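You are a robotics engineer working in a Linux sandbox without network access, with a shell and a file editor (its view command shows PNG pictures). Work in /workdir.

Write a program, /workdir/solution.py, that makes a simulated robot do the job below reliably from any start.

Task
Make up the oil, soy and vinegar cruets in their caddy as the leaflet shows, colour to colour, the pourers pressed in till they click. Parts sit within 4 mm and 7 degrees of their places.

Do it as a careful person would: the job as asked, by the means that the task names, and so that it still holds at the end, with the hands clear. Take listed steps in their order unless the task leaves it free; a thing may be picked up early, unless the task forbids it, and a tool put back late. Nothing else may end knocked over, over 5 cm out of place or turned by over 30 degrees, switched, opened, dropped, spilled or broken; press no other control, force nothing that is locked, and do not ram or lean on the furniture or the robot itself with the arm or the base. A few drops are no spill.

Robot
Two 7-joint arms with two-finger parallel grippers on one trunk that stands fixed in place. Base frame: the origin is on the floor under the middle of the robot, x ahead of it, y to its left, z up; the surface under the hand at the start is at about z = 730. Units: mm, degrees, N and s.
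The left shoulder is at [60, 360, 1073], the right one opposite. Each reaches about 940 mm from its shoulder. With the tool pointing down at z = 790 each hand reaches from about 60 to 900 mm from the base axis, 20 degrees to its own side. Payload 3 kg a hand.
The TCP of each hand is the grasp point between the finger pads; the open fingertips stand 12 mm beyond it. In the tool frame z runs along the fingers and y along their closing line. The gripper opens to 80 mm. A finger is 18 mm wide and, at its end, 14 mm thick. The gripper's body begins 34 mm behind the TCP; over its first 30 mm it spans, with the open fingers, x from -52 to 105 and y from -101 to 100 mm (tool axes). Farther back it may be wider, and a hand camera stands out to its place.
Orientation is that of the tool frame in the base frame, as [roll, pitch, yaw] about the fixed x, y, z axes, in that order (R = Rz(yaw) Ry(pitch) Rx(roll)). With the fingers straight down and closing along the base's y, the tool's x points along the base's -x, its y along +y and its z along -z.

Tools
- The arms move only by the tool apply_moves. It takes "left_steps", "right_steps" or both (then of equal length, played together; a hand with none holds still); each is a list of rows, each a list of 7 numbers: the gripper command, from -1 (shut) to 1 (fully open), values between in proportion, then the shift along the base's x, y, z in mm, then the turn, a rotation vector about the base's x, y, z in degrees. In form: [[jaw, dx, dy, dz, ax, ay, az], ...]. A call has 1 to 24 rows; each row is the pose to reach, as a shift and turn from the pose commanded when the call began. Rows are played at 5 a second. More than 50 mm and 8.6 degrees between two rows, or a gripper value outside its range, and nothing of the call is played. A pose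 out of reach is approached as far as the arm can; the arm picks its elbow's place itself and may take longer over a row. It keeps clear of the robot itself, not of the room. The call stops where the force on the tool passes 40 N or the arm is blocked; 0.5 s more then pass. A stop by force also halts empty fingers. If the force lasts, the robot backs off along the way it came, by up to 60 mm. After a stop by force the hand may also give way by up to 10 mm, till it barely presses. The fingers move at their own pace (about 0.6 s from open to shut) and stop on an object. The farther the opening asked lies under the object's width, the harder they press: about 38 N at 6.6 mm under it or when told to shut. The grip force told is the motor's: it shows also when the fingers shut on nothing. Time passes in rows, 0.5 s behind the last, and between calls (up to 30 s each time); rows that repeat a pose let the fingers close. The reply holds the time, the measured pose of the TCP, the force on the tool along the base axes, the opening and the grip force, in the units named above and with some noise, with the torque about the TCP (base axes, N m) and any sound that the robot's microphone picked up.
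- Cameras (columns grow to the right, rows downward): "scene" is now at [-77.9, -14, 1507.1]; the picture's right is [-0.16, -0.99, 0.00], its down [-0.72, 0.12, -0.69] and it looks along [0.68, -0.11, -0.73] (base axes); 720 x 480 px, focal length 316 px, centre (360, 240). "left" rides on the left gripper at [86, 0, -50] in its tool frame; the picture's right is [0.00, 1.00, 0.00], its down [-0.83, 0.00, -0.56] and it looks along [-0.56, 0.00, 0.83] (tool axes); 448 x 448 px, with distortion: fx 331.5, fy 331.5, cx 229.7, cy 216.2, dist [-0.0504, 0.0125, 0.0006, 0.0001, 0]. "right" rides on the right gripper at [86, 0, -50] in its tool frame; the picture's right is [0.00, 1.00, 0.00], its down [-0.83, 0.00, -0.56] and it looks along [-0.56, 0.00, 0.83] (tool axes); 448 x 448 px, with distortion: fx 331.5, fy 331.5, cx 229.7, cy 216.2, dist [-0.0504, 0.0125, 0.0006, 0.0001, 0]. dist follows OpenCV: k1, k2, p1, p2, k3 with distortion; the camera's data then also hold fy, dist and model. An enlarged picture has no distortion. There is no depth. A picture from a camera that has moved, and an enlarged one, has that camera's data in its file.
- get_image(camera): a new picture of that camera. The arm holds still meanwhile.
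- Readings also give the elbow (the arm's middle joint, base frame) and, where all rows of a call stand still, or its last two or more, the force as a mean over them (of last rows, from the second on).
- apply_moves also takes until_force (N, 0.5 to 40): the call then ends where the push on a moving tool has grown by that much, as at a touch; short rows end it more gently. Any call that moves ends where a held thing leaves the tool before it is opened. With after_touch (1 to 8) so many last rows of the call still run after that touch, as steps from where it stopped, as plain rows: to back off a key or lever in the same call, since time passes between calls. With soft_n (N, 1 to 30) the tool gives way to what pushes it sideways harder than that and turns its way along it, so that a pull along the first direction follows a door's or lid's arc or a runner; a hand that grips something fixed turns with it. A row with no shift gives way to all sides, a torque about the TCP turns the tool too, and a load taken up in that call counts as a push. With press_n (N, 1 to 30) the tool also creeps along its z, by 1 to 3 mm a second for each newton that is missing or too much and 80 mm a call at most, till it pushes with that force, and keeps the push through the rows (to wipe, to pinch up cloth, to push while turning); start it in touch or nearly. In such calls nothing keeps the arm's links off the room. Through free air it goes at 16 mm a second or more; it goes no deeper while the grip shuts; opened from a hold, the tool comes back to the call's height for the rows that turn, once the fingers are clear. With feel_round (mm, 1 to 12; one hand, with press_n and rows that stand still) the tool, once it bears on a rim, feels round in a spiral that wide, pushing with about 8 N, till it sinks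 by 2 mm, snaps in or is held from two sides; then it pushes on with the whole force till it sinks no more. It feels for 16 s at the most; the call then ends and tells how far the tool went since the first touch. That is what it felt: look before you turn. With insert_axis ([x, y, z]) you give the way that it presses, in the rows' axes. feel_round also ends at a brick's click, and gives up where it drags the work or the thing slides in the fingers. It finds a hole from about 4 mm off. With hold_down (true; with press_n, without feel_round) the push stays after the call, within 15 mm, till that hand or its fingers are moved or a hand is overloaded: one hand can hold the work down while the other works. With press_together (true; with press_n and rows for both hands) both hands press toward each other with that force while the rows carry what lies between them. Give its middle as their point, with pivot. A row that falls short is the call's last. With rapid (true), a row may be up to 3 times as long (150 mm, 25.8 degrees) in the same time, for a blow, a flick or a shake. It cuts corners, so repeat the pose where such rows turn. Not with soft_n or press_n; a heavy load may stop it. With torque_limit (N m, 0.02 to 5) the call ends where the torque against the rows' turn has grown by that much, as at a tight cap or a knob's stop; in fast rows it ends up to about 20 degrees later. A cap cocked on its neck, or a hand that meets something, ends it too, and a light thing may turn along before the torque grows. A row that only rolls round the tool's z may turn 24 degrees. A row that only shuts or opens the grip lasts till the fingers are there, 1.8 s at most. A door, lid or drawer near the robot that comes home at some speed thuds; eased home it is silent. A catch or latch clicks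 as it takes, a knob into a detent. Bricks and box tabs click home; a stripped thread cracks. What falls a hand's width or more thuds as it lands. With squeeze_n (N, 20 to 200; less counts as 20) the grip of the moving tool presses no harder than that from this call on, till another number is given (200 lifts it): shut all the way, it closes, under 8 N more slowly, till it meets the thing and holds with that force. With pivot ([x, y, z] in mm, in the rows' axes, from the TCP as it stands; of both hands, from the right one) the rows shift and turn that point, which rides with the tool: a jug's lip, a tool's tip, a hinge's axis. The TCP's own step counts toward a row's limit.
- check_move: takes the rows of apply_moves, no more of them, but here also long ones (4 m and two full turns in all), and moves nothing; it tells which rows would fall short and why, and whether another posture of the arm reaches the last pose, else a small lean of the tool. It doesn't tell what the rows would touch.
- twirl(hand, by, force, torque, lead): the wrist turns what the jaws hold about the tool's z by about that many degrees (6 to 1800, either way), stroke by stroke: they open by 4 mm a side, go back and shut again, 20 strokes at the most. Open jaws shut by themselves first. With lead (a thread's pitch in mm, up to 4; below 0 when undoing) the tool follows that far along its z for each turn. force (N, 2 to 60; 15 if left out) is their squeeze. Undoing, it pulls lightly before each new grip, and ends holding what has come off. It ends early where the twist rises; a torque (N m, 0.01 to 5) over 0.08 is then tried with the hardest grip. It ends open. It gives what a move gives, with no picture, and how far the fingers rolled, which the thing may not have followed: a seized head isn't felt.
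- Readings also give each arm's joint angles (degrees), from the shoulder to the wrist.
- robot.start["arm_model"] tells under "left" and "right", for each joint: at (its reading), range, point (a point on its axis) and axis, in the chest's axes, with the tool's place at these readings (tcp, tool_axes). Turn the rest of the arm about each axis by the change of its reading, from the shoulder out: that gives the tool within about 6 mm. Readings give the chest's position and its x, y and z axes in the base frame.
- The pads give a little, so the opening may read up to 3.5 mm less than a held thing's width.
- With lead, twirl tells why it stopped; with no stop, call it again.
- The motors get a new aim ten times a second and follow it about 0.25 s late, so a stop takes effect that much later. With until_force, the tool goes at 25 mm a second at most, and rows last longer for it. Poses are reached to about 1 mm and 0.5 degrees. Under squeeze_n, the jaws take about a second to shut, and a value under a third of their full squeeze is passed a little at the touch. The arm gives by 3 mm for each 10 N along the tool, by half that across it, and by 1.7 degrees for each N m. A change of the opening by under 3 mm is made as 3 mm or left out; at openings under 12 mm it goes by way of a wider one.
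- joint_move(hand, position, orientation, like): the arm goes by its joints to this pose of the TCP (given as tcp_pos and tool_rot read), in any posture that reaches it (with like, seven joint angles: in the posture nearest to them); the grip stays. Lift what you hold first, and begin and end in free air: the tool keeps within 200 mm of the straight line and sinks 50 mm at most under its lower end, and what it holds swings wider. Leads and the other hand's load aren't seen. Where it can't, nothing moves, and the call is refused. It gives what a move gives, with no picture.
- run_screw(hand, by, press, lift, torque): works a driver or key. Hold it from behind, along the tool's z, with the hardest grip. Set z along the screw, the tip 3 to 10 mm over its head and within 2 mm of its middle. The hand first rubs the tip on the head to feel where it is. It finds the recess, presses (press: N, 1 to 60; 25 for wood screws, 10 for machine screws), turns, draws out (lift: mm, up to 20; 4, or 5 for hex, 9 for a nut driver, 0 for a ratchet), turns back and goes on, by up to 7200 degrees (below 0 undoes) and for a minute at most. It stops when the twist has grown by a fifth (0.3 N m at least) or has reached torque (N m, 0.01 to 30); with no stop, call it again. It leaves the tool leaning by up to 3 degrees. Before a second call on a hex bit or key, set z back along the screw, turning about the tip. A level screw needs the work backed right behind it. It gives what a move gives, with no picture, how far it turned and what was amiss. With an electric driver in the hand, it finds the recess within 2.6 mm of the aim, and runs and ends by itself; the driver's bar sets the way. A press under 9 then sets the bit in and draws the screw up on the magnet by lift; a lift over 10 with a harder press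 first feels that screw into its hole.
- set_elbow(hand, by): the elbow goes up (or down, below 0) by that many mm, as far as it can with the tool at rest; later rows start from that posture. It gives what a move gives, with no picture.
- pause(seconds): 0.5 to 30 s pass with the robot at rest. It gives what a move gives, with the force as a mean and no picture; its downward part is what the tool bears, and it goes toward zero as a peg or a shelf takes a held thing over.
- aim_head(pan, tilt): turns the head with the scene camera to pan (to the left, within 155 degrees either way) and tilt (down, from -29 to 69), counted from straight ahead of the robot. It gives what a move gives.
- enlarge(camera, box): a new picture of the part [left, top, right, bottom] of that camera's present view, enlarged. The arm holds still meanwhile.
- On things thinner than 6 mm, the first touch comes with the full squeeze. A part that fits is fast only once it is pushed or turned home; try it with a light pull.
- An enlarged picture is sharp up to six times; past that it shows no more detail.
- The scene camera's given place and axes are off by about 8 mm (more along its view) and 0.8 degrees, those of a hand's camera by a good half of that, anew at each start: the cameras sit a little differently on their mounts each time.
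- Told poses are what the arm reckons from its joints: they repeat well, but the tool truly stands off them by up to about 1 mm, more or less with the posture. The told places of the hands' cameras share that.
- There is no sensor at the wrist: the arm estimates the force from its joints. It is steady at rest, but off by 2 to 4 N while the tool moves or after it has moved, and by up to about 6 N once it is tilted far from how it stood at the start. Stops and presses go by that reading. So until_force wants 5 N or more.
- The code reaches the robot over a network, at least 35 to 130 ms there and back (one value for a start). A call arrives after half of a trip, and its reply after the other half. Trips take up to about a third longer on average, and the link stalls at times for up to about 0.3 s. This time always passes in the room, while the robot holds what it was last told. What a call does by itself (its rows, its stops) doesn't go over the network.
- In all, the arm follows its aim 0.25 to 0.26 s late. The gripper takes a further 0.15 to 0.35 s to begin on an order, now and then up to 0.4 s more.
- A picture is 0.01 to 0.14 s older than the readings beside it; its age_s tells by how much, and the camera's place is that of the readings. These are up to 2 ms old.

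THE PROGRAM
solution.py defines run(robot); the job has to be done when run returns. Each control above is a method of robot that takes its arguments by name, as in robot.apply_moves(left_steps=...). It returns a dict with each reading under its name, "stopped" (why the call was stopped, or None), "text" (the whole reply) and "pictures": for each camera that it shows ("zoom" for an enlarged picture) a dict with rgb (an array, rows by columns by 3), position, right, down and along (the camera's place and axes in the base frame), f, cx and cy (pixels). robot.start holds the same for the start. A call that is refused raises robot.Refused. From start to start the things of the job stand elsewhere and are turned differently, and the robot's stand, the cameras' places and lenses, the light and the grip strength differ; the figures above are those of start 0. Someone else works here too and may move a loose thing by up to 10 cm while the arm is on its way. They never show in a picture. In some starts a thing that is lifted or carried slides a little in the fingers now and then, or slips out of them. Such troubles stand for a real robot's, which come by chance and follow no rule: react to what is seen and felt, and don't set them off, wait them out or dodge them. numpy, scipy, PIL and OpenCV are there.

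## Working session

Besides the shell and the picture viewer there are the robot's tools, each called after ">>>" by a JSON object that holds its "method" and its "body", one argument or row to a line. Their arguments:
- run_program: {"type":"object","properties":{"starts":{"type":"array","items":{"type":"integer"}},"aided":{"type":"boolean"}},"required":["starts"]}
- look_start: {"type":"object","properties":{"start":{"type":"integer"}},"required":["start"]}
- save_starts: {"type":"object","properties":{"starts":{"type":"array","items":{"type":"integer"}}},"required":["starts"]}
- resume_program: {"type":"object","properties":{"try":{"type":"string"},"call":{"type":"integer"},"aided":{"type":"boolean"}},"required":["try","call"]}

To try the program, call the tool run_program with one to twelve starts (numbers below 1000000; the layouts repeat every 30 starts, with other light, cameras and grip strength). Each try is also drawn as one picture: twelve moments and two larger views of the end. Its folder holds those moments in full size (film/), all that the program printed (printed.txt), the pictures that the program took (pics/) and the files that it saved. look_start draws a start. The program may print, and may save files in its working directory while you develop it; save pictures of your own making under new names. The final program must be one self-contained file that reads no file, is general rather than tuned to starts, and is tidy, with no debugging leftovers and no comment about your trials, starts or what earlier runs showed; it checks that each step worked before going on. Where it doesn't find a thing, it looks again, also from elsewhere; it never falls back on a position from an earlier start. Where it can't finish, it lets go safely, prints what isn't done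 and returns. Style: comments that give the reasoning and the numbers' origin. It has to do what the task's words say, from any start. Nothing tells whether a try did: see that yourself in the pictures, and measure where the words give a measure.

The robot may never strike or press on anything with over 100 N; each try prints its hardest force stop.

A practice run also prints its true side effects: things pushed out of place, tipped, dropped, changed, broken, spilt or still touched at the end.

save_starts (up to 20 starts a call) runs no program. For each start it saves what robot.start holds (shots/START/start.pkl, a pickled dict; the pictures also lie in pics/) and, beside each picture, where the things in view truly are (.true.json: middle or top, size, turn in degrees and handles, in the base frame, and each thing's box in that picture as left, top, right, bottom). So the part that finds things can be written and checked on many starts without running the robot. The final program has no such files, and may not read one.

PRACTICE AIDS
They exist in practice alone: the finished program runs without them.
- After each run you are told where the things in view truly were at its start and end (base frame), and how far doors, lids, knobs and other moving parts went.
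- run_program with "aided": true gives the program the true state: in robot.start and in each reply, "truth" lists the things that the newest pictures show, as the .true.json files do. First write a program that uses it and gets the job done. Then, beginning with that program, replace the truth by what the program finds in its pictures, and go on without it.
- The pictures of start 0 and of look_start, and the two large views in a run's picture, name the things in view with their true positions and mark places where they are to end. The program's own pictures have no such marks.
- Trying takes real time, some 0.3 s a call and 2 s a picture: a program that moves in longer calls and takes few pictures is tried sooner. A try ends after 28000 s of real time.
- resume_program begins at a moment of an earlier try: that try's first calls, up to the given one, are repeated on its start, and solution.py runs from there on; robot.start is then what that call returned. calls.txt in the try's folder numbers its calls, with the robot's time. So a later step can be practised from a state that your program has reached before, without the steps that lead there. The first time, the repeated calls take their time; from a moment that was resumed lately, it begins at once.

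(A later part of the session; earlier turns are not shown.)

```bash
cd /workdir && cat build.sh && wc -l dev/src/*.py && cat dev/src/h_job.py
```

```text
#!/bin/sh
cd /workdir && cat dev/src/*.py dev/spy.py > solution.py && python3 -m pyflakes solution.py 2>/dev/null | head; python3 -c "import ast;ast.parse(open('solution.py').read())"
  169 dev/src/a_shapes.py
  225 dev/src/b_view.py
  193 dev/src/c_find.py
  162 dev/src/d_body.py
  151 dev/src/e_hand.py
  125 dev/src/f_bench.py
  134 dev/src/g_plan.py
  583 dev/src/h_job.py
 1742 total


# ---------------------------------------------------------------- knowing where things are

STEPS = list(product((CRUET, RING, POURER, CAP), COLOURS))    # the leaflet's steps 2 to 5, in their order
# What a shape goes onto, and heights of its foot on that: where it first meets it, below which it
# has surely gone in, where the fingers let it go, and where it ends.
Seat = namedtuple('Seat', 'host rim inside release home')
SEATS = {CRUET: Seat(WELL, 40, 22, 14, 14), RING: Seat(CRUET, 140, 136.5, 135.5, 120),
         POURER: Seat(CRUET, 140, 134, 123, 123), CAP: Seat(POURER, 64, 59.5, 57.5, 38)}
# The score from which a find is believed; look-alikes reach about 0.1 less. A label's edges are soft.
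BELIEVED = {CRUET: 0.40, RING: 0.55, POURER: 0.52, CAP: 0.55}


def paint_of(shape, colour):
    return 'black' if shape is CAP else colour


def seated(seen, part):
    """Whether a part is seen well within the 4 mm and 7 degrees that the task allows it."""
    return np.linalg.norm(seen.middle - part.middle) < 3 and seen.tilt < 5


def at_rest(part):
    """The part standing or lying square on the table or the board, if it is near to doing so."""
    shape, lying = part.shape, abs(part.tilt - 90) < 6
    if lying or abs(part.tilt - 90) > 81:
        axis, height = (unit(part.axis * [1, 1, 0]), shape.radius) if lying else (unit(part.axis * UP), shape.length / 2)
        for level in (TABLE, BOARD_TOP):
            if abs(part.middle[2] - level - height) < 5:
                return Thing(shape, part.colour, np.r_[part.middle[:2], level + height] - axis * shape.length / 2, axis)
    return None


def level_wells(wells):
    return [staying(Thing(WELL, None, [*well.foot[:2], BOARD_TOP]), 0.1, lean=0.1) for well in wells]


class Survey(Bench):

    def allowed(self, point):
        x, y, _ = self.axes @ (point - self.origin)
        return -480 < x < 350 and abs(y) < 640 and self.leaflet.distance(point) > 3

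    def missing(self):
        held = [hand.held for hand in self.hands if hand.held]
        return (Counter((shape, paint_of(shape, colour)) for shape, colour in STEPS) -
                Counter((part.shape, part.colour) for part in (*self.parts, *self.placed.values(), *held)))

    def gone(self, part, views):
        """Whether the views show the part's place well, and not the part."""
        scores, exposure = match(part, views, grid(span(3, 1.5), span(3, 1.5), [0]), self.things(part))
        return exposure > 0.7 and scores.max() * (exposure + 0.5) / exposure < 0.7 * BELIEVED[part.shape]

    def bar(self, part):
        """The score that a find needs; more where such a one has come to nothing before."""
        return BELIEVED[part.shape] + 0.12 * sum(np.linalg.norm((other.middle - part.middle)[:2]) < 6
                                                 for other in self.phantoms if other.shape is part.shape)

    def update(self, views, lenience=0.0):
        """Strikes out the loose parts that are gone from their places, and looks for all that are missing."""
        for part in [part for part in self.parts if self.gone(part, views)]:
            print(f'  DBG gone {part} {part.middle}')
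            self.parts.remove(part)
        for shape in (RING, POURER, CRUET, CAP):    # the surest first: what is found explains its patches
            for (wanted, colour), count in self.missing().items():
                if wanted is shape:
                    found = search(shape, colour, views, self.things(), self.allowed)
                    for score, part in found[:count]: print(f'  DBG found {part} {score:.2f} {part.middle.round()} tilt {part.tilt:.0f}')
                    for part in [part for score, part in found if score + lenience > self.bar(part)][:count]:
                        self.parts.append(self.refined(part, views, (4, 2))[1])

    def refined(self, part, views, reaches):
        """The share of the part's outline that the views bear out, and the part as they show it."""
        options, others = [], self.things(part)
        # Which end is which is not told by the painted band of a lying cruet or cap.
        for option in [part.moved()] + [flipped(part)] * bool(part.shape is CAP or part.shape is CRUET and part.tilt > 45):
            share = fit([option], views, reaches, others)[0]
            if option.shape is RING and option.tilt > 90:
                option = flipped(option)
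            square = at_rest(option)
            if square:
                squared = fit([square], views, reaches[-1:], others, [staying(square, 0.05, lean=0.03)])[0]
                if squared > share - 0.12 or abs(square.tilt - 90) > 45:
                    share, option = squared, square
            options.append((share, option))
        if part.shape is not CAP:
            return max(options, key=lambda option: option[0])
        # A cap's ends differ in the groove and in their chamfers; one seldom comes to stand on its head.
        share, cap = max(options, key=lambda option: groove(option[1], views) + closeness(option[1], views, others) -
                         0.15 * (option[1].tilt > 135))
        if len(reaches) > 2: print('  DBG flip', *[f'{s:.2f} {groove(o, views):.2f} {closeness(o, views, others):.2f} {o.axis.round(1)}' for s, o in options])
        return share + min(groove(cap, views), 0.25), cap    # lying in its own shadow, it has a faint outline

    def find_wells(self, views):
        wells = []
        for colour in COLOURS:
            found = search(WELL, colour, views, [], lambda p: 400 < p[0] < 1000 and abs(p[1]) < 600, (BOARD_TOP,))
            if not found or found[0][0] < 0.3:
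                raise Setback(f'the {colour} well is not to be seen')
            wells.append(found[0][1])
        if any(abs(np.linalg.norm(a.foot - b.foot) - 88) > 15 for a, b in zip(wells, wells[1:])):
            raise Setback('the wells do not stand in a row')
        return wells

    def set_out(self, shift):
        """Finds the caddy, the board, the leaflet and the parts, and calibrates the cameras on the way."""
        views = self.sweep(shift)
        for hand in self.hands:
            balance(hand.mount, views)
        self.wells = self.find_wells(views)
        for hand in self.hands:
            own = [view for view in views if view.mount is hand.mount]
            fit(self.wells, own, (8, 4, 2), (), level_wells(self.wells), hand.mount)
        row = self.wells[0].foot - self.wells[2].foot
        board = find_board(views, np.r_[self.wells[1].foot[:2], np.degrees(np.arctan2(-row[0], row[1]))])
        self.lay_out(board, find_leaflet(views, board))
        self.blocks.append(Block(self.origin, self.axes, (-400, -640, 0), (360, 640, 885)))    # cruets may be anywhere
        for hand in self.hands:
            fit(self.wells, self.tour(hand), (8, 4, 2, 1), (), level_wells(self.wells), hand.mount, 0.5)
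        board = find_board(views, board)
        leaflet = find_leaflet(views, board)
        print('DBG board', board, 'leaflet', leaflet - board, 'wells', *[w.foot for w in self.wells])
        self.lay_out(board, leaflet)
        self.update(views)

    def look_at(self, part):
        """Goes to two lookouts with a free sight of the part. Gives the whole pictures and enlarged ones."""
        hand = min(self.hands, key=lambda hand: np.linalg.norm(hand.arm.shoulder - part.middle))
        options = grid(span(150, 15) - 30 * hand.arm.side, (-20, 0, 20), (210, 270, 340))
        poses, fine = self.lookouts(hand, part.middle, options)
        eyes = poses[:, :3] + tool_of(poses) @ hand.mount.eye
        sights = unit(part.middle - eyes)
        hidden = gaps(np.linspace(eyes, part.middle, 30, axis=1), 0.0, self.things(part) + [self.leaflet]).min(1)
        costs = (np.where(fine, 0, np.inf) + abs(options[:, 0]) / 60 + abs(options[:, 1]) / 30 + options[:, 2] / 100 +
                 np.maximum(min(part.size, FAR) - hidden, 0) / 5)
        if part.shape is CRUET or part.tilt > 45:    # ends and labels are best seen from the side
            costs += 12 * np.maximum(abs(sights @ part.axis) - (0.75 if part.shape is CRUET else 0.4), 0)
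        wide, close = [], []
        for _ in range(2):
            if not np.isfinite(costs.min()):
                raise Setback(f'no camera gets a view of the {part}')
            self.travel(hand, poses[costs.argmin()])
            wide.append(hand.look())
            close.append(hand.zoom(part.middle, part.size + 15))
            costs += np.maximum(35 - angle(sights, sights[costs.argmin()]), 0) / 5
        return wide, close

    def inspect(self, part):
        """Looks at a loose part closely. Gives it as it lies now, which may be elsewhere."""
        for _ in range(3):
            wide, close = self.look_at(part)
            self.parts.remove(part)
            share, seen = self.refined(part, close, (4, 2, 0.8))
            print(f'  DBG inspect {part} {share:.2f} {seen.middle} {seen.axis} moved {seen.middle - part.middle}')
            there = share > BELIEVED[part.shape] and np.linalg.norm(seen.middle - part.middle) < 15
            (self.parts if there else self.phantoms).append(seen if there else part)
            self.update(wide)
            if there and seen in self.parts:
                return seen
            alike = [other for other in self.parts if (other.shape, other.colour) == (part.shape, part.colour)]
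            if not alike:
                break
            part = min(alike, key=lambda other: np.linalg.norm(other.middle - part.middle))
        raise Setback(f'the {part} is not where it was seen')

    def hunt(self, kind, attempt):
        """Looks for a missing part round the place where it was last, and then all over the table."""
        point = np.r_[self.last_seen.get(kind, self.wells[1]).middle[:2], BOARD_TOP]
        hand = min(self.hands, key=lambda hand: np.linalg.norm(hand.arm.shoulder - point))
        yaws = np.array([-60, 0, 60, 130]) * -hand.arm.side + 20 * (attempt % 3)
        poses, fine = self.lookouts(hand, point, grid(yaws, [15], [380]))
        views = []
        for pose in poses[fine]:
            self.travel(hand, pose)
            views.append(hand.look())
        self.update(views)
        if self.missing()[kind]:
            # A fainter find gets its turn with each attempt; the close look that follows has the last word.
            self.update(views + self.sweep(40 * (attempt % 3 - 1), near=True), min(0.05 * attempt, 0.3))


# ---------------------------------------------------------------- the job

class Job(Survey):

    def __init__(self, robot):
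        super().__init__(robot)
        self.laid = Counter()     # how often such a part has been laid down
        self.doubtful = set()     # steps whose parts were let go, but not yet seen in their places

    def host(self, step):
        shape, colour = step
        return self.wells[COLOURS.index(colour)] if shape is CRUET else self.placed[SEATS[shape].host, colour]

    def on_host(self, step, host, height):
        return Thing(step[0], paint_of(*step), host.at(height), host.axis)

    def seat_goal(self, step, most):
        """Just short of where the fingers let go: the one inside a ring is meant to come down on the cruet."""
        return Goal(self.on_host(step, self.host(step), SEATS[step[0]].release + 5), 0, 10, most)

    def spots(self, part):
        """Goals on the free table before the board, in reach of both hands, at which to stand or lay the part."""
        shape, standing, lying = part.shape, [], []
        again = 7 * (1 + self.laid[shape, part.colour])    # what is laid down has to be taken once more
        for x, y in grid((-235, -285), span(320, 80)):
            foot = np.array([self.origin[0] + x, y, TABLE])
            room = min(thing.distance(foot + 15 * UP) for thing in self.things(part))
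            if room < 60 or not all(375 < np.linalg.norm((foot - hand.arm.shoulder)[:2]) < 765 for hand in self.hands):
                continue
            way = (np.linalg.norm(foot - part.middle) + np.linalg.norm(foot - self.wells[1].foot)) / 500
            standing.append(Goal(Thing(shape, part.colour, foot), way, 60, 82))
            # Not with its upper end toward the robot: to stand it up from there, the wrist would have to be straight.
            for yaw in (90, 270, 45, 315, 0) if shape is not RING and room > 90 else ():
                thing = Thing(shape, part.colour, foot + shape.radius * UP - heading(yaw) * shape.length / 2, heading(yaw))
                lying.append(Goal(thing, way + again + (yaw % 180 != 90), 45, 82))
        return standing + sorted(lying, key=lambda goal: goal.cost)[:20]

    def pick(self, part, plan):
        hand = plan.hand
        hand.opening = plan.opening
        top = max(part.foot[2], part.at(part.shape.length)[2]) + part.shape.radius * np.sin(np.radians(part.tilt))
        rise = max(top + 28 - plan.pose[2], 30)    # the fingertips wait some 15 mm over its top
        self.travel(hand, shifted(plan.pose, rise * UP))
        # This last look tells whether it is still there, and takes out the error of this very posture.
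        seen, view = part.moved(), hand.zoom_on(part)
        share = fit([seen], [view], (3, 1.5), self.things(part), [staying(part, 0.1, 1.0, 0.3)], slack=0.02)[0]
        print(f'  DBG hover {share:.2f} {seen.middle - part.middle}')
        if share < 0.28 or np.linalg.norm(seen.middle - part.middle) > 3.5:    # an empty place gives under 0.1
            raise Setback(f'the {part} is not under the fingers')
        pose = shifted(plan.pose, seen.middle - part.middle)
        hand.move(shifted(pose, (rise - 8) * UP))
        if hand.feel(pose, step=4):
            print('  DBG down stop', hand.tcp - pose[:3])
            if hand.tcp[2] > pose[2] + 2.5:
                raise Setback(f'the fingers met something on their way down to the {part}')
            hand.rise(1)
        hand.grasp = plan
        if plan.grip.shut:
            hand.pinch(plan.grip.shut)
        else:
            hand.grip(0)
        print('  DBG width', hand.width, hand.squeeze, plan.grip.width)
        if hand.width > plan.grip.width + 2.5:
            hand.grip(plan.opening)
            raise Setback(f'the fingers do not shut to the width of the {part}')
        self.parts.remove(part)
        if not hand.holding():
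            self.phantoms.append(part)
            hand.grip(plan.opening)
            raise Setback(f'the fingers have missed the {part}')
        hand.hold(Thing(part.shape, part.colour, plan.held.foot, plan.held.axis).moved(pose[:3], tool_of(pose)))
        hand.held.foot[1], hand.held.axis[1] = plan.grip.side, 0    # the pads have set it straight
< truncated lines 267-323 >
...f.release(hand, goal)

    def aim(self, hand, step):
        """The step's host as this hand's camera sees it from here: camera and fingers share the posture's error."""
        host = self.host(step)
        mark = Thing(MOUTH, host.colour, host.at(132)) if host.shape is CRUET else host
        seen, view = mark.moved(), hand.zoom(mark.at([mark.shape.length / 3, mark.shape.length]), mark.shape.radius + 10)
        share = fit([seen], [view], (4, 2, 0.8), self.things(host), [staying(mark, 0.1, 2.0, 0.1)], slack=0.02)[0]
        shift = seen.at(mark.shape.length) - mark.at(mark.shape.length)
        print(f'  DBG aim {share:.2f} {shift}')
        if share < 0.3 or np.linalg.norm(shift) > 6:
            raise Setback(f'the {host} is not where it was')
        return host.moved(shift * [1, 1, 0])

    def hangs_on(self, hand, step, lift):
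        """Whether the cruet has come up by lift with a pourer or cap that has stuck in it; its ring shows that."""
        ring = self.placed[RING, step[1]]
        view = hand.zoom_on(ring, 16)
        shares = [fit([guess], [view], (3, 1.5), self.things(ring), [staying(guess, 0.3, 0.1, 0.3)], slack=0.02)[0]
                  for guess in (ring.moved(), ring.moved(lift * UP))]
        print(f'  DBG hangs {lift:.1f}', np.round(shares, 2))
        return shares[1] > shares[0] + 0.1

    def insert(self, hand, step):
        """Lowers the load into its seat. Where it meets the rim, it tries again a little to one side."""
        shape, seat = step[0], SEATS[step[0]]
        self.carry(hand, [self.seat_goal(step, 21)], seat.rim - seat.release + 25)    # the camera sees under the load
        host = self.aim(hand, step)
        width, squeeze = hand.width, hand.squeeze
        # One camera judges depth less well than breadth, so the tries go along the tool's x first.
        for offset in ((0, 0), (1, 0), (-1, 0), (0, 0.9), (0, -0.9), (2, 0), (-2, 0)):
            goal = self.on_host(step, host, seat.release).moved(hand.tool[:, :2] @ offset * [1, 1, 0])
            pose = nearest_pose(hand, goal)
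            if tilt_of(pose) > 24:
                raise Setback(f'the {goal} has turned in the fingers')
            over = shifted(pose, (seat.rim - seat.release + 5) * UP)
            hand.move(over)
            hand.sounds.clear()
            stopped = hand.feel(shifted(pose, -1.5 * UP), step=1.5)
            if shape is CAP:
                print(f'  DBG spread {hand.width - width:.1f} {hand.squeeze - squeeze:.1f} height {hand.load.foot[2] - host.foot[2]:.1f}')
                # The spout spreads the pinched cap, by 0.5 mm and 2 N at least; it then needs a firmer push.
                if hand.width > width + 0.25 and hand.squeeze > squeeze + 1.3:
                    hand.feel(shifted(pose, -5 * UP), 10, 1.0)
                    return host
                self.gauge(hand)    # the light grip lets it slide before the arm feels anything
            height, lift = hand.load.foot[2] - host.foot[2], over[2] - hand.tcp[2]
            print(f'  DBG in {offset} {bool(stopped)} height {height:.1f}')
            # The finger inside a ring comes down on the cruet's mouth; a ring on the rim holds it 3 to 5 mm off.
            if height < seat.inside or shape is RING and hand.tcp[2] - 12 < host.at(seat.rim)[2] + 2.1:
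                return host
            hand.move(over, step=5)
            if shape in (POURER, CAP) and self.hangs_on(hand, step, lift):
                hand.feel(shifted(pose, -5 * UP), 10, 1.0)
                return host
            self.gauge(hand)
        raise Setback(f'the {goal} does not go in')

    def press(self, hand, home, done):
        """Pushes straight down, harder each time, until done(). A push fit takes up to about 25 N."""
        for force in (14, 22, 30, 34):
            if done():
                break
            # The arm gives up to 6 mm to 10 N, so the aim lies far past home.
            hand.feel(np.r_[hand.sent[:2], home - 22, hand.sent[3:]], force, 1.0)
            print(f'  DBG press {force} {hand.tcp[2] - home:.1f} {hand.sounds[-1]}')
        return done()

    def tamp(self, hand, part, there):
        """Pushes a part from there to its place with the shut fingertips, which are 12 mm beyond the TCP."""
        top, home = there.at(part.shape.length), part.at(part.shape.length)[2] + 12
        hand.grip(0)
        self.travel(hand, *(np.r_[top + 24 * UP, 0, 0, yaw] for yaw in (hand.pose[5], hand.arm.bearing(top))))
        hand.sounds.clear()
        self.press(hand, home, lambda: hand.clicked() or hand.tcp[2] < home + (1.2 if part.shape is CAP else -1))
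        hand.rise(30)

    def fit_in(self, hand, step):
        """Seats the load, lets go and checks the result."""
        shape, seat = step[0], SEATS[step[0]]
        host = self.insert(hand, step)
        part, there = self.on_host(step, host, seat.home), hand.load
        clicked = shape is not POURER or self.press(hand, hand.tcp[2] + part.foot[2] - there.foot[2], hand.clicked)
        self.placed[step] = part
        self.doubtful.add(step)
        self.release(hand, there)
        if shape is CAP or not clicked:
            self.tamp(hand, part, there)
        seen, view = part.moved(), hand.zoom_on(part, 14)
        share = fit([seen], [view], (4, 2, 1), self.things(part), [staying(part, 3, 0.3, 2)], slack=0.02)[0]
        print(f'  DBG after {share:.2f} {seen.middle - part.middle} tilt {seen.tilt:.1f}')
        if share > BELIEVED[shape] - 0.1 and seated(seen, part):
            self.doubtful.remove(step)

    def verify(self, step):
        """Looks at a placed part from two sides. One that stands proud is pushed home;
        one that hangs askew or is gone counts as loose again."""
        shape, seat, part, host = step[0], SEATS[step[0]], self.placed[step], self.host(step)
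        wide, close = self.look_at(part)
        guesses = [self.on_host(step, host, height) for height in np.arange(seat.home, seat.rim + 1, 5)]
        if shape is RING:    # caught on the mouth: some 40 degrees askew, its middle 7 mm to the low side
            for yaw in range(0, 360, 45):
                axis = unit(UP + 0.8 * heading(yaw))
                guesses.append(Thing(RING, part.colour, host.at(139) + 7 * heading(yaw) - 6 * axis, axis))
        others = self.things(part)
        shares = [fit([guess], close, (4, 2, 0.8), others)[0] for guess in guesses]
        seen = guesses[int(np.argmax(shares + 0.05 * np.array([seated(guess, part) for guess in guesses])))]
        print(f'  DBG verify {part} {np.round(shares, 2)} {seen.middle - part.middle} tilt {seen.tilt:.1f}')
        there = max(shares) > BELIEVED[shape] - 0.1
        if there and seated(seen, part):
            self.doubtful.discard(step)
        elif there and shape in (POURER, CAP) and seen.tilt < 10:
            self.tamp(min(self.hands, key=lambda hand: np.linalg.norm(hand.arm.shoulder - part.middle)), part, seen)
        else:
            self.doubtful.discard(step)
            self.last_seen[shape, part.colour] = self.placed.pop(step)
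            self.parts += [seen] * bool(there)
            self.update(wide)
            raise Setback(f'the {part} does not sit in its place')

    def plan(self, part, step, solids):
        """The next move of a part, as a plan and the goals on the table. There are none if it can go
        to the step's seat at once; else it is stood up, or laid where it then can be."""
        grasps = picks(self.hands, part, solids)
        if step:
            undistorted = [plan for plan in grasps if part.shape is not RING or plan.grip.side]
            plan = best_plan(undistorted, [self.seat_goal(step, 21 if part.shape is CRUET else 5)], solids)
            if plan:
                return plan, []
        goals = self.spots(part)
        plan = best_plan(grasps, goals, solids)
        if part.shape in (POURER, CAP) and part.tilt > 45 and (not plan or plan.cost > 16):
            for skew in (0, 15, -15, 30, -30, 45, -45):    # at the end of the reach, a few degrees decide
                grasps = picks(self.hands, part, solids, skew, fine=True)
                plan = best_plan(grasps, [goal for goal in goals if goal.thing.tilt], solids, plan)
        return plan, goals

    def blocker(self, part):
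        """The loose part that is most in the way of the grasp which a cleared board would allow, or None."""
        loose = [other for other in self.parts if other is not part]
        plan = self.plan(part, None, self.blocks + self.things(*self.parts))[0]
        if plan and loose:
            poses = plan.pose[None]
            room = hand_gaps(plan.hand.arm, poses, plan.hand.postures(poses)[0], plan.grip.width, plan.opening, loose)
            return loose[room.argmin()] if room.min() < 5 else None
        return None

    def shift(self, part, step=None, patience=2):
        """Looks at a part and makes its next move; or that of a part which is in its way."""
        for hand in self.hands:
            if abs(hand.joints[2]) > 50:
                self.park(hand)
        self.last_seen[part.shape, part.colour] = part
        part = self.inspect(part)
        plan, goals = self.plan(part, step, self.blocks + self.things(part))
        other = patience and not plan and self.blocker(part)
        if other:
            self.shift(other, None, patience - 1)
            return
        if not plan:
            raise Setback(f'there is no way to take the {part}')
        print(f'DBG {part}: {"seat" if not goals else "move"} {plan.hand.side} cost {plan.cost:.1f} {tuple(plan.grip)} {plan.opening:.1f} lean {angle(plan.held.axis, -UP):.0f} {plan.pose}')
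        try:
            self.pick(part, plan)
            if goals:
                self.put(plan.hand, goals)
            else:
                self.fit_in(plan.hand, step)
        except Setback:
            plan.hand.failures.append(plan.pose)
            raise

    def advance(self, step, attempt):
        shape, colour = step[0], paint_of(*step)
        parts = [part for part in self.parts if (part.shape, part.colour) == (shape, colour)]
        if step in self.doubtful:
            self.verify(step)
        elif parts:
            parts.sort(key=lambda part: part.tilt + np.linalg.norm(part.middle - self.host(step).middle) / 20)
            self.shift(parts[attempt // 5 % len(parts)], step)    # the caps are alike: another may be easier
        else:
            self.hunt((shape, colour), attempt)

    def recover(self):
        """After a setback: the hands come up, and what they hold is put down on the table."""
        for hand in self.hands:
            if hand.lost:
                self.last_seen[hand.lost.shape, hand.lost.colour], hand.lost = hand.lost, None
            hand.retreat()
            if hand.held:
                load = hand.load
                goals = self.spots(load)
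                # Failing a proper way to stand or lay it, it is lowered as it is till it or the fingers touch.
                lowest = min(load.at([0, load.shape.length])[:, 2]) - load.shape.radius * np.sin(np.radians(load.tilt))
                as_it_is = [Goal(load.moved(np.r_[(goal.thing.foot - load.middle)[:2], TABLE + drop - lowest]),
                                 goal.cost + 15 + drop, 60, 90) for goal in goals[:6] for drop in (0, 6, 14)]
                self.put(hand, goals + as_it_is)

    def let_go(self):
        """The last resort: a load is lowered where it is until something is touched, and left there."""
        for hand in self.hands:
            if hand.held:
                hand.feel(np.r_[hand.pose[:2], TABLE, hand.pose[3:]], step=5)
                self.last_seen[hand.held.shape, hand.held.colour] = hand.load
                self.release(hand, hand.load)

    def attempt(self, action, *arguments):
        try:
            action(*arguments)
            return True
        except Setback as setback:
            print('Setback:', setback)
        for remedy in (self.recover, self.recover, self.recover, self.let_go):
            try:
                remedy()
                break
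            except Setback as setback:
                print('Setback:', setback)
        return False

    def walled_in(self, part):
        """Whether the finished cruets would put a part behind the caddy out of reach, or nearly so."""
        if part.shape is CRUET or part.middle[0] < self.wells[1].foot[0]:
            return False
        stack = [Thing(shape, None, well.at(height)) for well in self.wells
                 for shape, height in ((CRUET, 14), (POURER, 137), (CAP, 175))]
        later = self.plan(part, None, self.blocks + self.pins + stack)[0]
        now = later if later and later.cost < 8 else self.plan(part, None, self.blocks + self.pins)[0]
        print('DBG early', part, part.middle, now and round(now.cost, 1), later and round(later.cost, 1))
        return not later or bool(now) and later.cost > now.cost + 5

    def prepare(self):
        """Before the first cruet goes in: every part is looked for, and those that would be walled in are
        brought to the front."""
        walled_in, tries = cache(self.walled_in), Counter()
        while not any(hand.held for hand in self.hands):
            lost = [kind for kind in self.missing() if tries[kind] < 2]
            far = [part for part in self.parts if tries[part.shape, part.colour] < 6 and not lost and walled_in(part)]
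            if lost:
                self.attempt(self.hunt, lost[0], tries[lost[0]])
                tries[lost[0]] += 1
            elif far:
                part = min(far, key=lambda part: part.middle[0])    # the nearer may be in the way of the farther
                self.attempt(self.shift, part)
                tries[part.shape, part.colour] += 1
            else:
                break

    def work(self):
        if not any(self.attempt(self.set_out, shift) for shift in (0, 50, -50)):
            return
        self.prepare()
        tries = Counter()
        while True:
            todo = [(shape, colour) for shape, colour in STEPS if (shape, colour) not in self.placed.keys() - self.doubtful]
            # A cruet's parts go on in their order: a ring would not pass over the pourer.
            todo = [step for step in todo if step == next(s for s in todo if s[1] == step[1]) and tries[step] < 12]
            if not todo or any(hand.held for hand in self.hands):
                break
            step = min((step for step in todo if step[0] is todo[0][0]), key=lambda step: tries[step] // 4)
            self.attempt(self.advance, step, tries[step])
            tries[step] += 1


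def run(robot):
    np.set_printoptions(precision=2, suppress=True, linewidth=160)
    job = Job(robot)
    job.work()
    for hand in job.hands:
        job.attempt(job.park, hand)
    for shape, colour in STEPS:
        if (shape, colour) not in job.placed.keys() - job.doubtful:
            print(f'Not done: the {shape.name} of the {colour} set is not in its place.')
```

```bash
cd /workdir && sed -n 262,328p dev/src/h_job.py
```

```text
        down, upright, cap = unit(closing[2] * closing - UP), hand.held.tilt > 165, load.shape is CAP
        if cap and not upright:
            return    # the fingers hide all but a glimpse of it
        ends = load.at([0, load.shape.length])
        view = hand.zoom(np.vstack([ends, ends + 15 * down]), load.shape.radius + 8)
        view.held = []
        between = [(closing, height, hand.tcp @ closing + grip.side, 0.3) for height in (0, load.shape.length)]
        # A cap shows only its two ends, and is squeezed narrower than its shape: it gets no play and a loose fit.
        guesses = [(drop, 0, False) for drop in range(-6, 25, 3)]
        guesses += [] if cap else product((0, 8), (0, 10, -10, 22, -22), [True])
        options = []
        for drop, degrees, swung in guesses:
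            sideways, downward, lean = (1, 2, 1.1) if swung else (0.05, 0.1, 0.05) if cap else (0.05, 0.7, 0.15)
            seen = load.moved(-hand.tcp).moved(hand.tcp + drop * down, turn(degrees * closing))
            priors = [(way, grip.height, seen.at(grip.height) @ way, spread)
                      for way, spread in ((np.cross(closing, down), sideways), (down, downward))]
            priors += between + staying(seen, lean=lean)
            share = fit([seen], [view], (3, 2.5 if cap else 1.5), (), [priors], slack=0.02)[0]
            if not swung or angle(seen.axis, load.axis) > 3.5:    # else the play has only served a wrong depth
                options.append((share - 0.003 * abs(drop) - 0.15 * swung - 0.1 * bool(drop or degrees), share, seen))
        _, share, seen = max(options, key=lambda option: option[0])
        print(f'  DBG gauge {share:.2f} {(seen.middle - load.middle) @ hand.tool} {angle(seen.axis, load.axis):.1f}')
        if share > (0.3 if upright else 0.8):    # a leaning load is mostly hidden by the fingers
            hand.hold(seen)

    def release(self, hand, part):
        """Opens the fingers and lifts them over the part's top."""
        hand.held = None
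        hand.grip(hand.grasp.release)
        hand.rise(max(part.at(part.shape.length)[2] + 35 - hand.tcp[2], 35))

    def carry(self, hand, goals, height):
        """Brings the load to that height over the best of the goals, and gives that goal."""
        options = places(hand.grasp, hand.held, goals, self.blocks + self.things())
        if not options:
            raise Setback(f'the {hand.held} cannot be put down as it is held')
        chosen = self.travel(hand, *(shifted(pose, height * UP) for _, _, pose in options))
        self.gauge(hand)
        return options[chosen][1]

    def put(self, hand, goals):
        """Stands or lays the load on the table."""
        goal = self.carry(hand, goals, 20)
        pose = nearest_pose(hand, goal)
        hand.move(shifted(pose, 10 * UP))
        stopped = hand.feel(shifted(pose, -1.2 * UP))
        print('  DBG put', goal.foot, goal.axis, pose, bool(stopped), hand.tcp - pose[:3])
        self.parts.append(goal)
        self.laid[goal.shape, goal.colour] += goal.tilt > 45
        self.release(hand, goal)

    def aim(self, hand, step):
        """The step's host as this hand's camera sees it from here: camera and fingers share the posture's error."""
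        host = self.host(step)
        mark = Thing(MOUTH, host.colour, host.at(132)) if host.shape is CRUET else host
        seen, view = mark.moved(), hand.zoom(mark.at([mark.shape.length / 3, mark.shape.length]), mark.shape.radius + 10)
        share = fit([seen], [view], (4, 2, 0.8), self.things(host), [staying(mark, 0.1, 2.0, 0.1)], slack=0.02)[0]
        shift = seen.at(mark.shape.length) - mark.at(mark.shape.length)
        print(f'  DBG aim {share:.2f} {shift}')
        if share < 0.3 or np.linalg.norm(shift) > 6:
            raise Setback(f'the {host} is not where it was')
        return host.moved(shift * [1, 1, 0])

    def hangs_on(self, hand, step, lift):
        """Whether the cruet has come up by lift with a pourer or cap that has stuck in it; its ring shows that."""
        ring = self.placed[RING, step[1]]
        view = hand.zoom_on(ring, 16)
```

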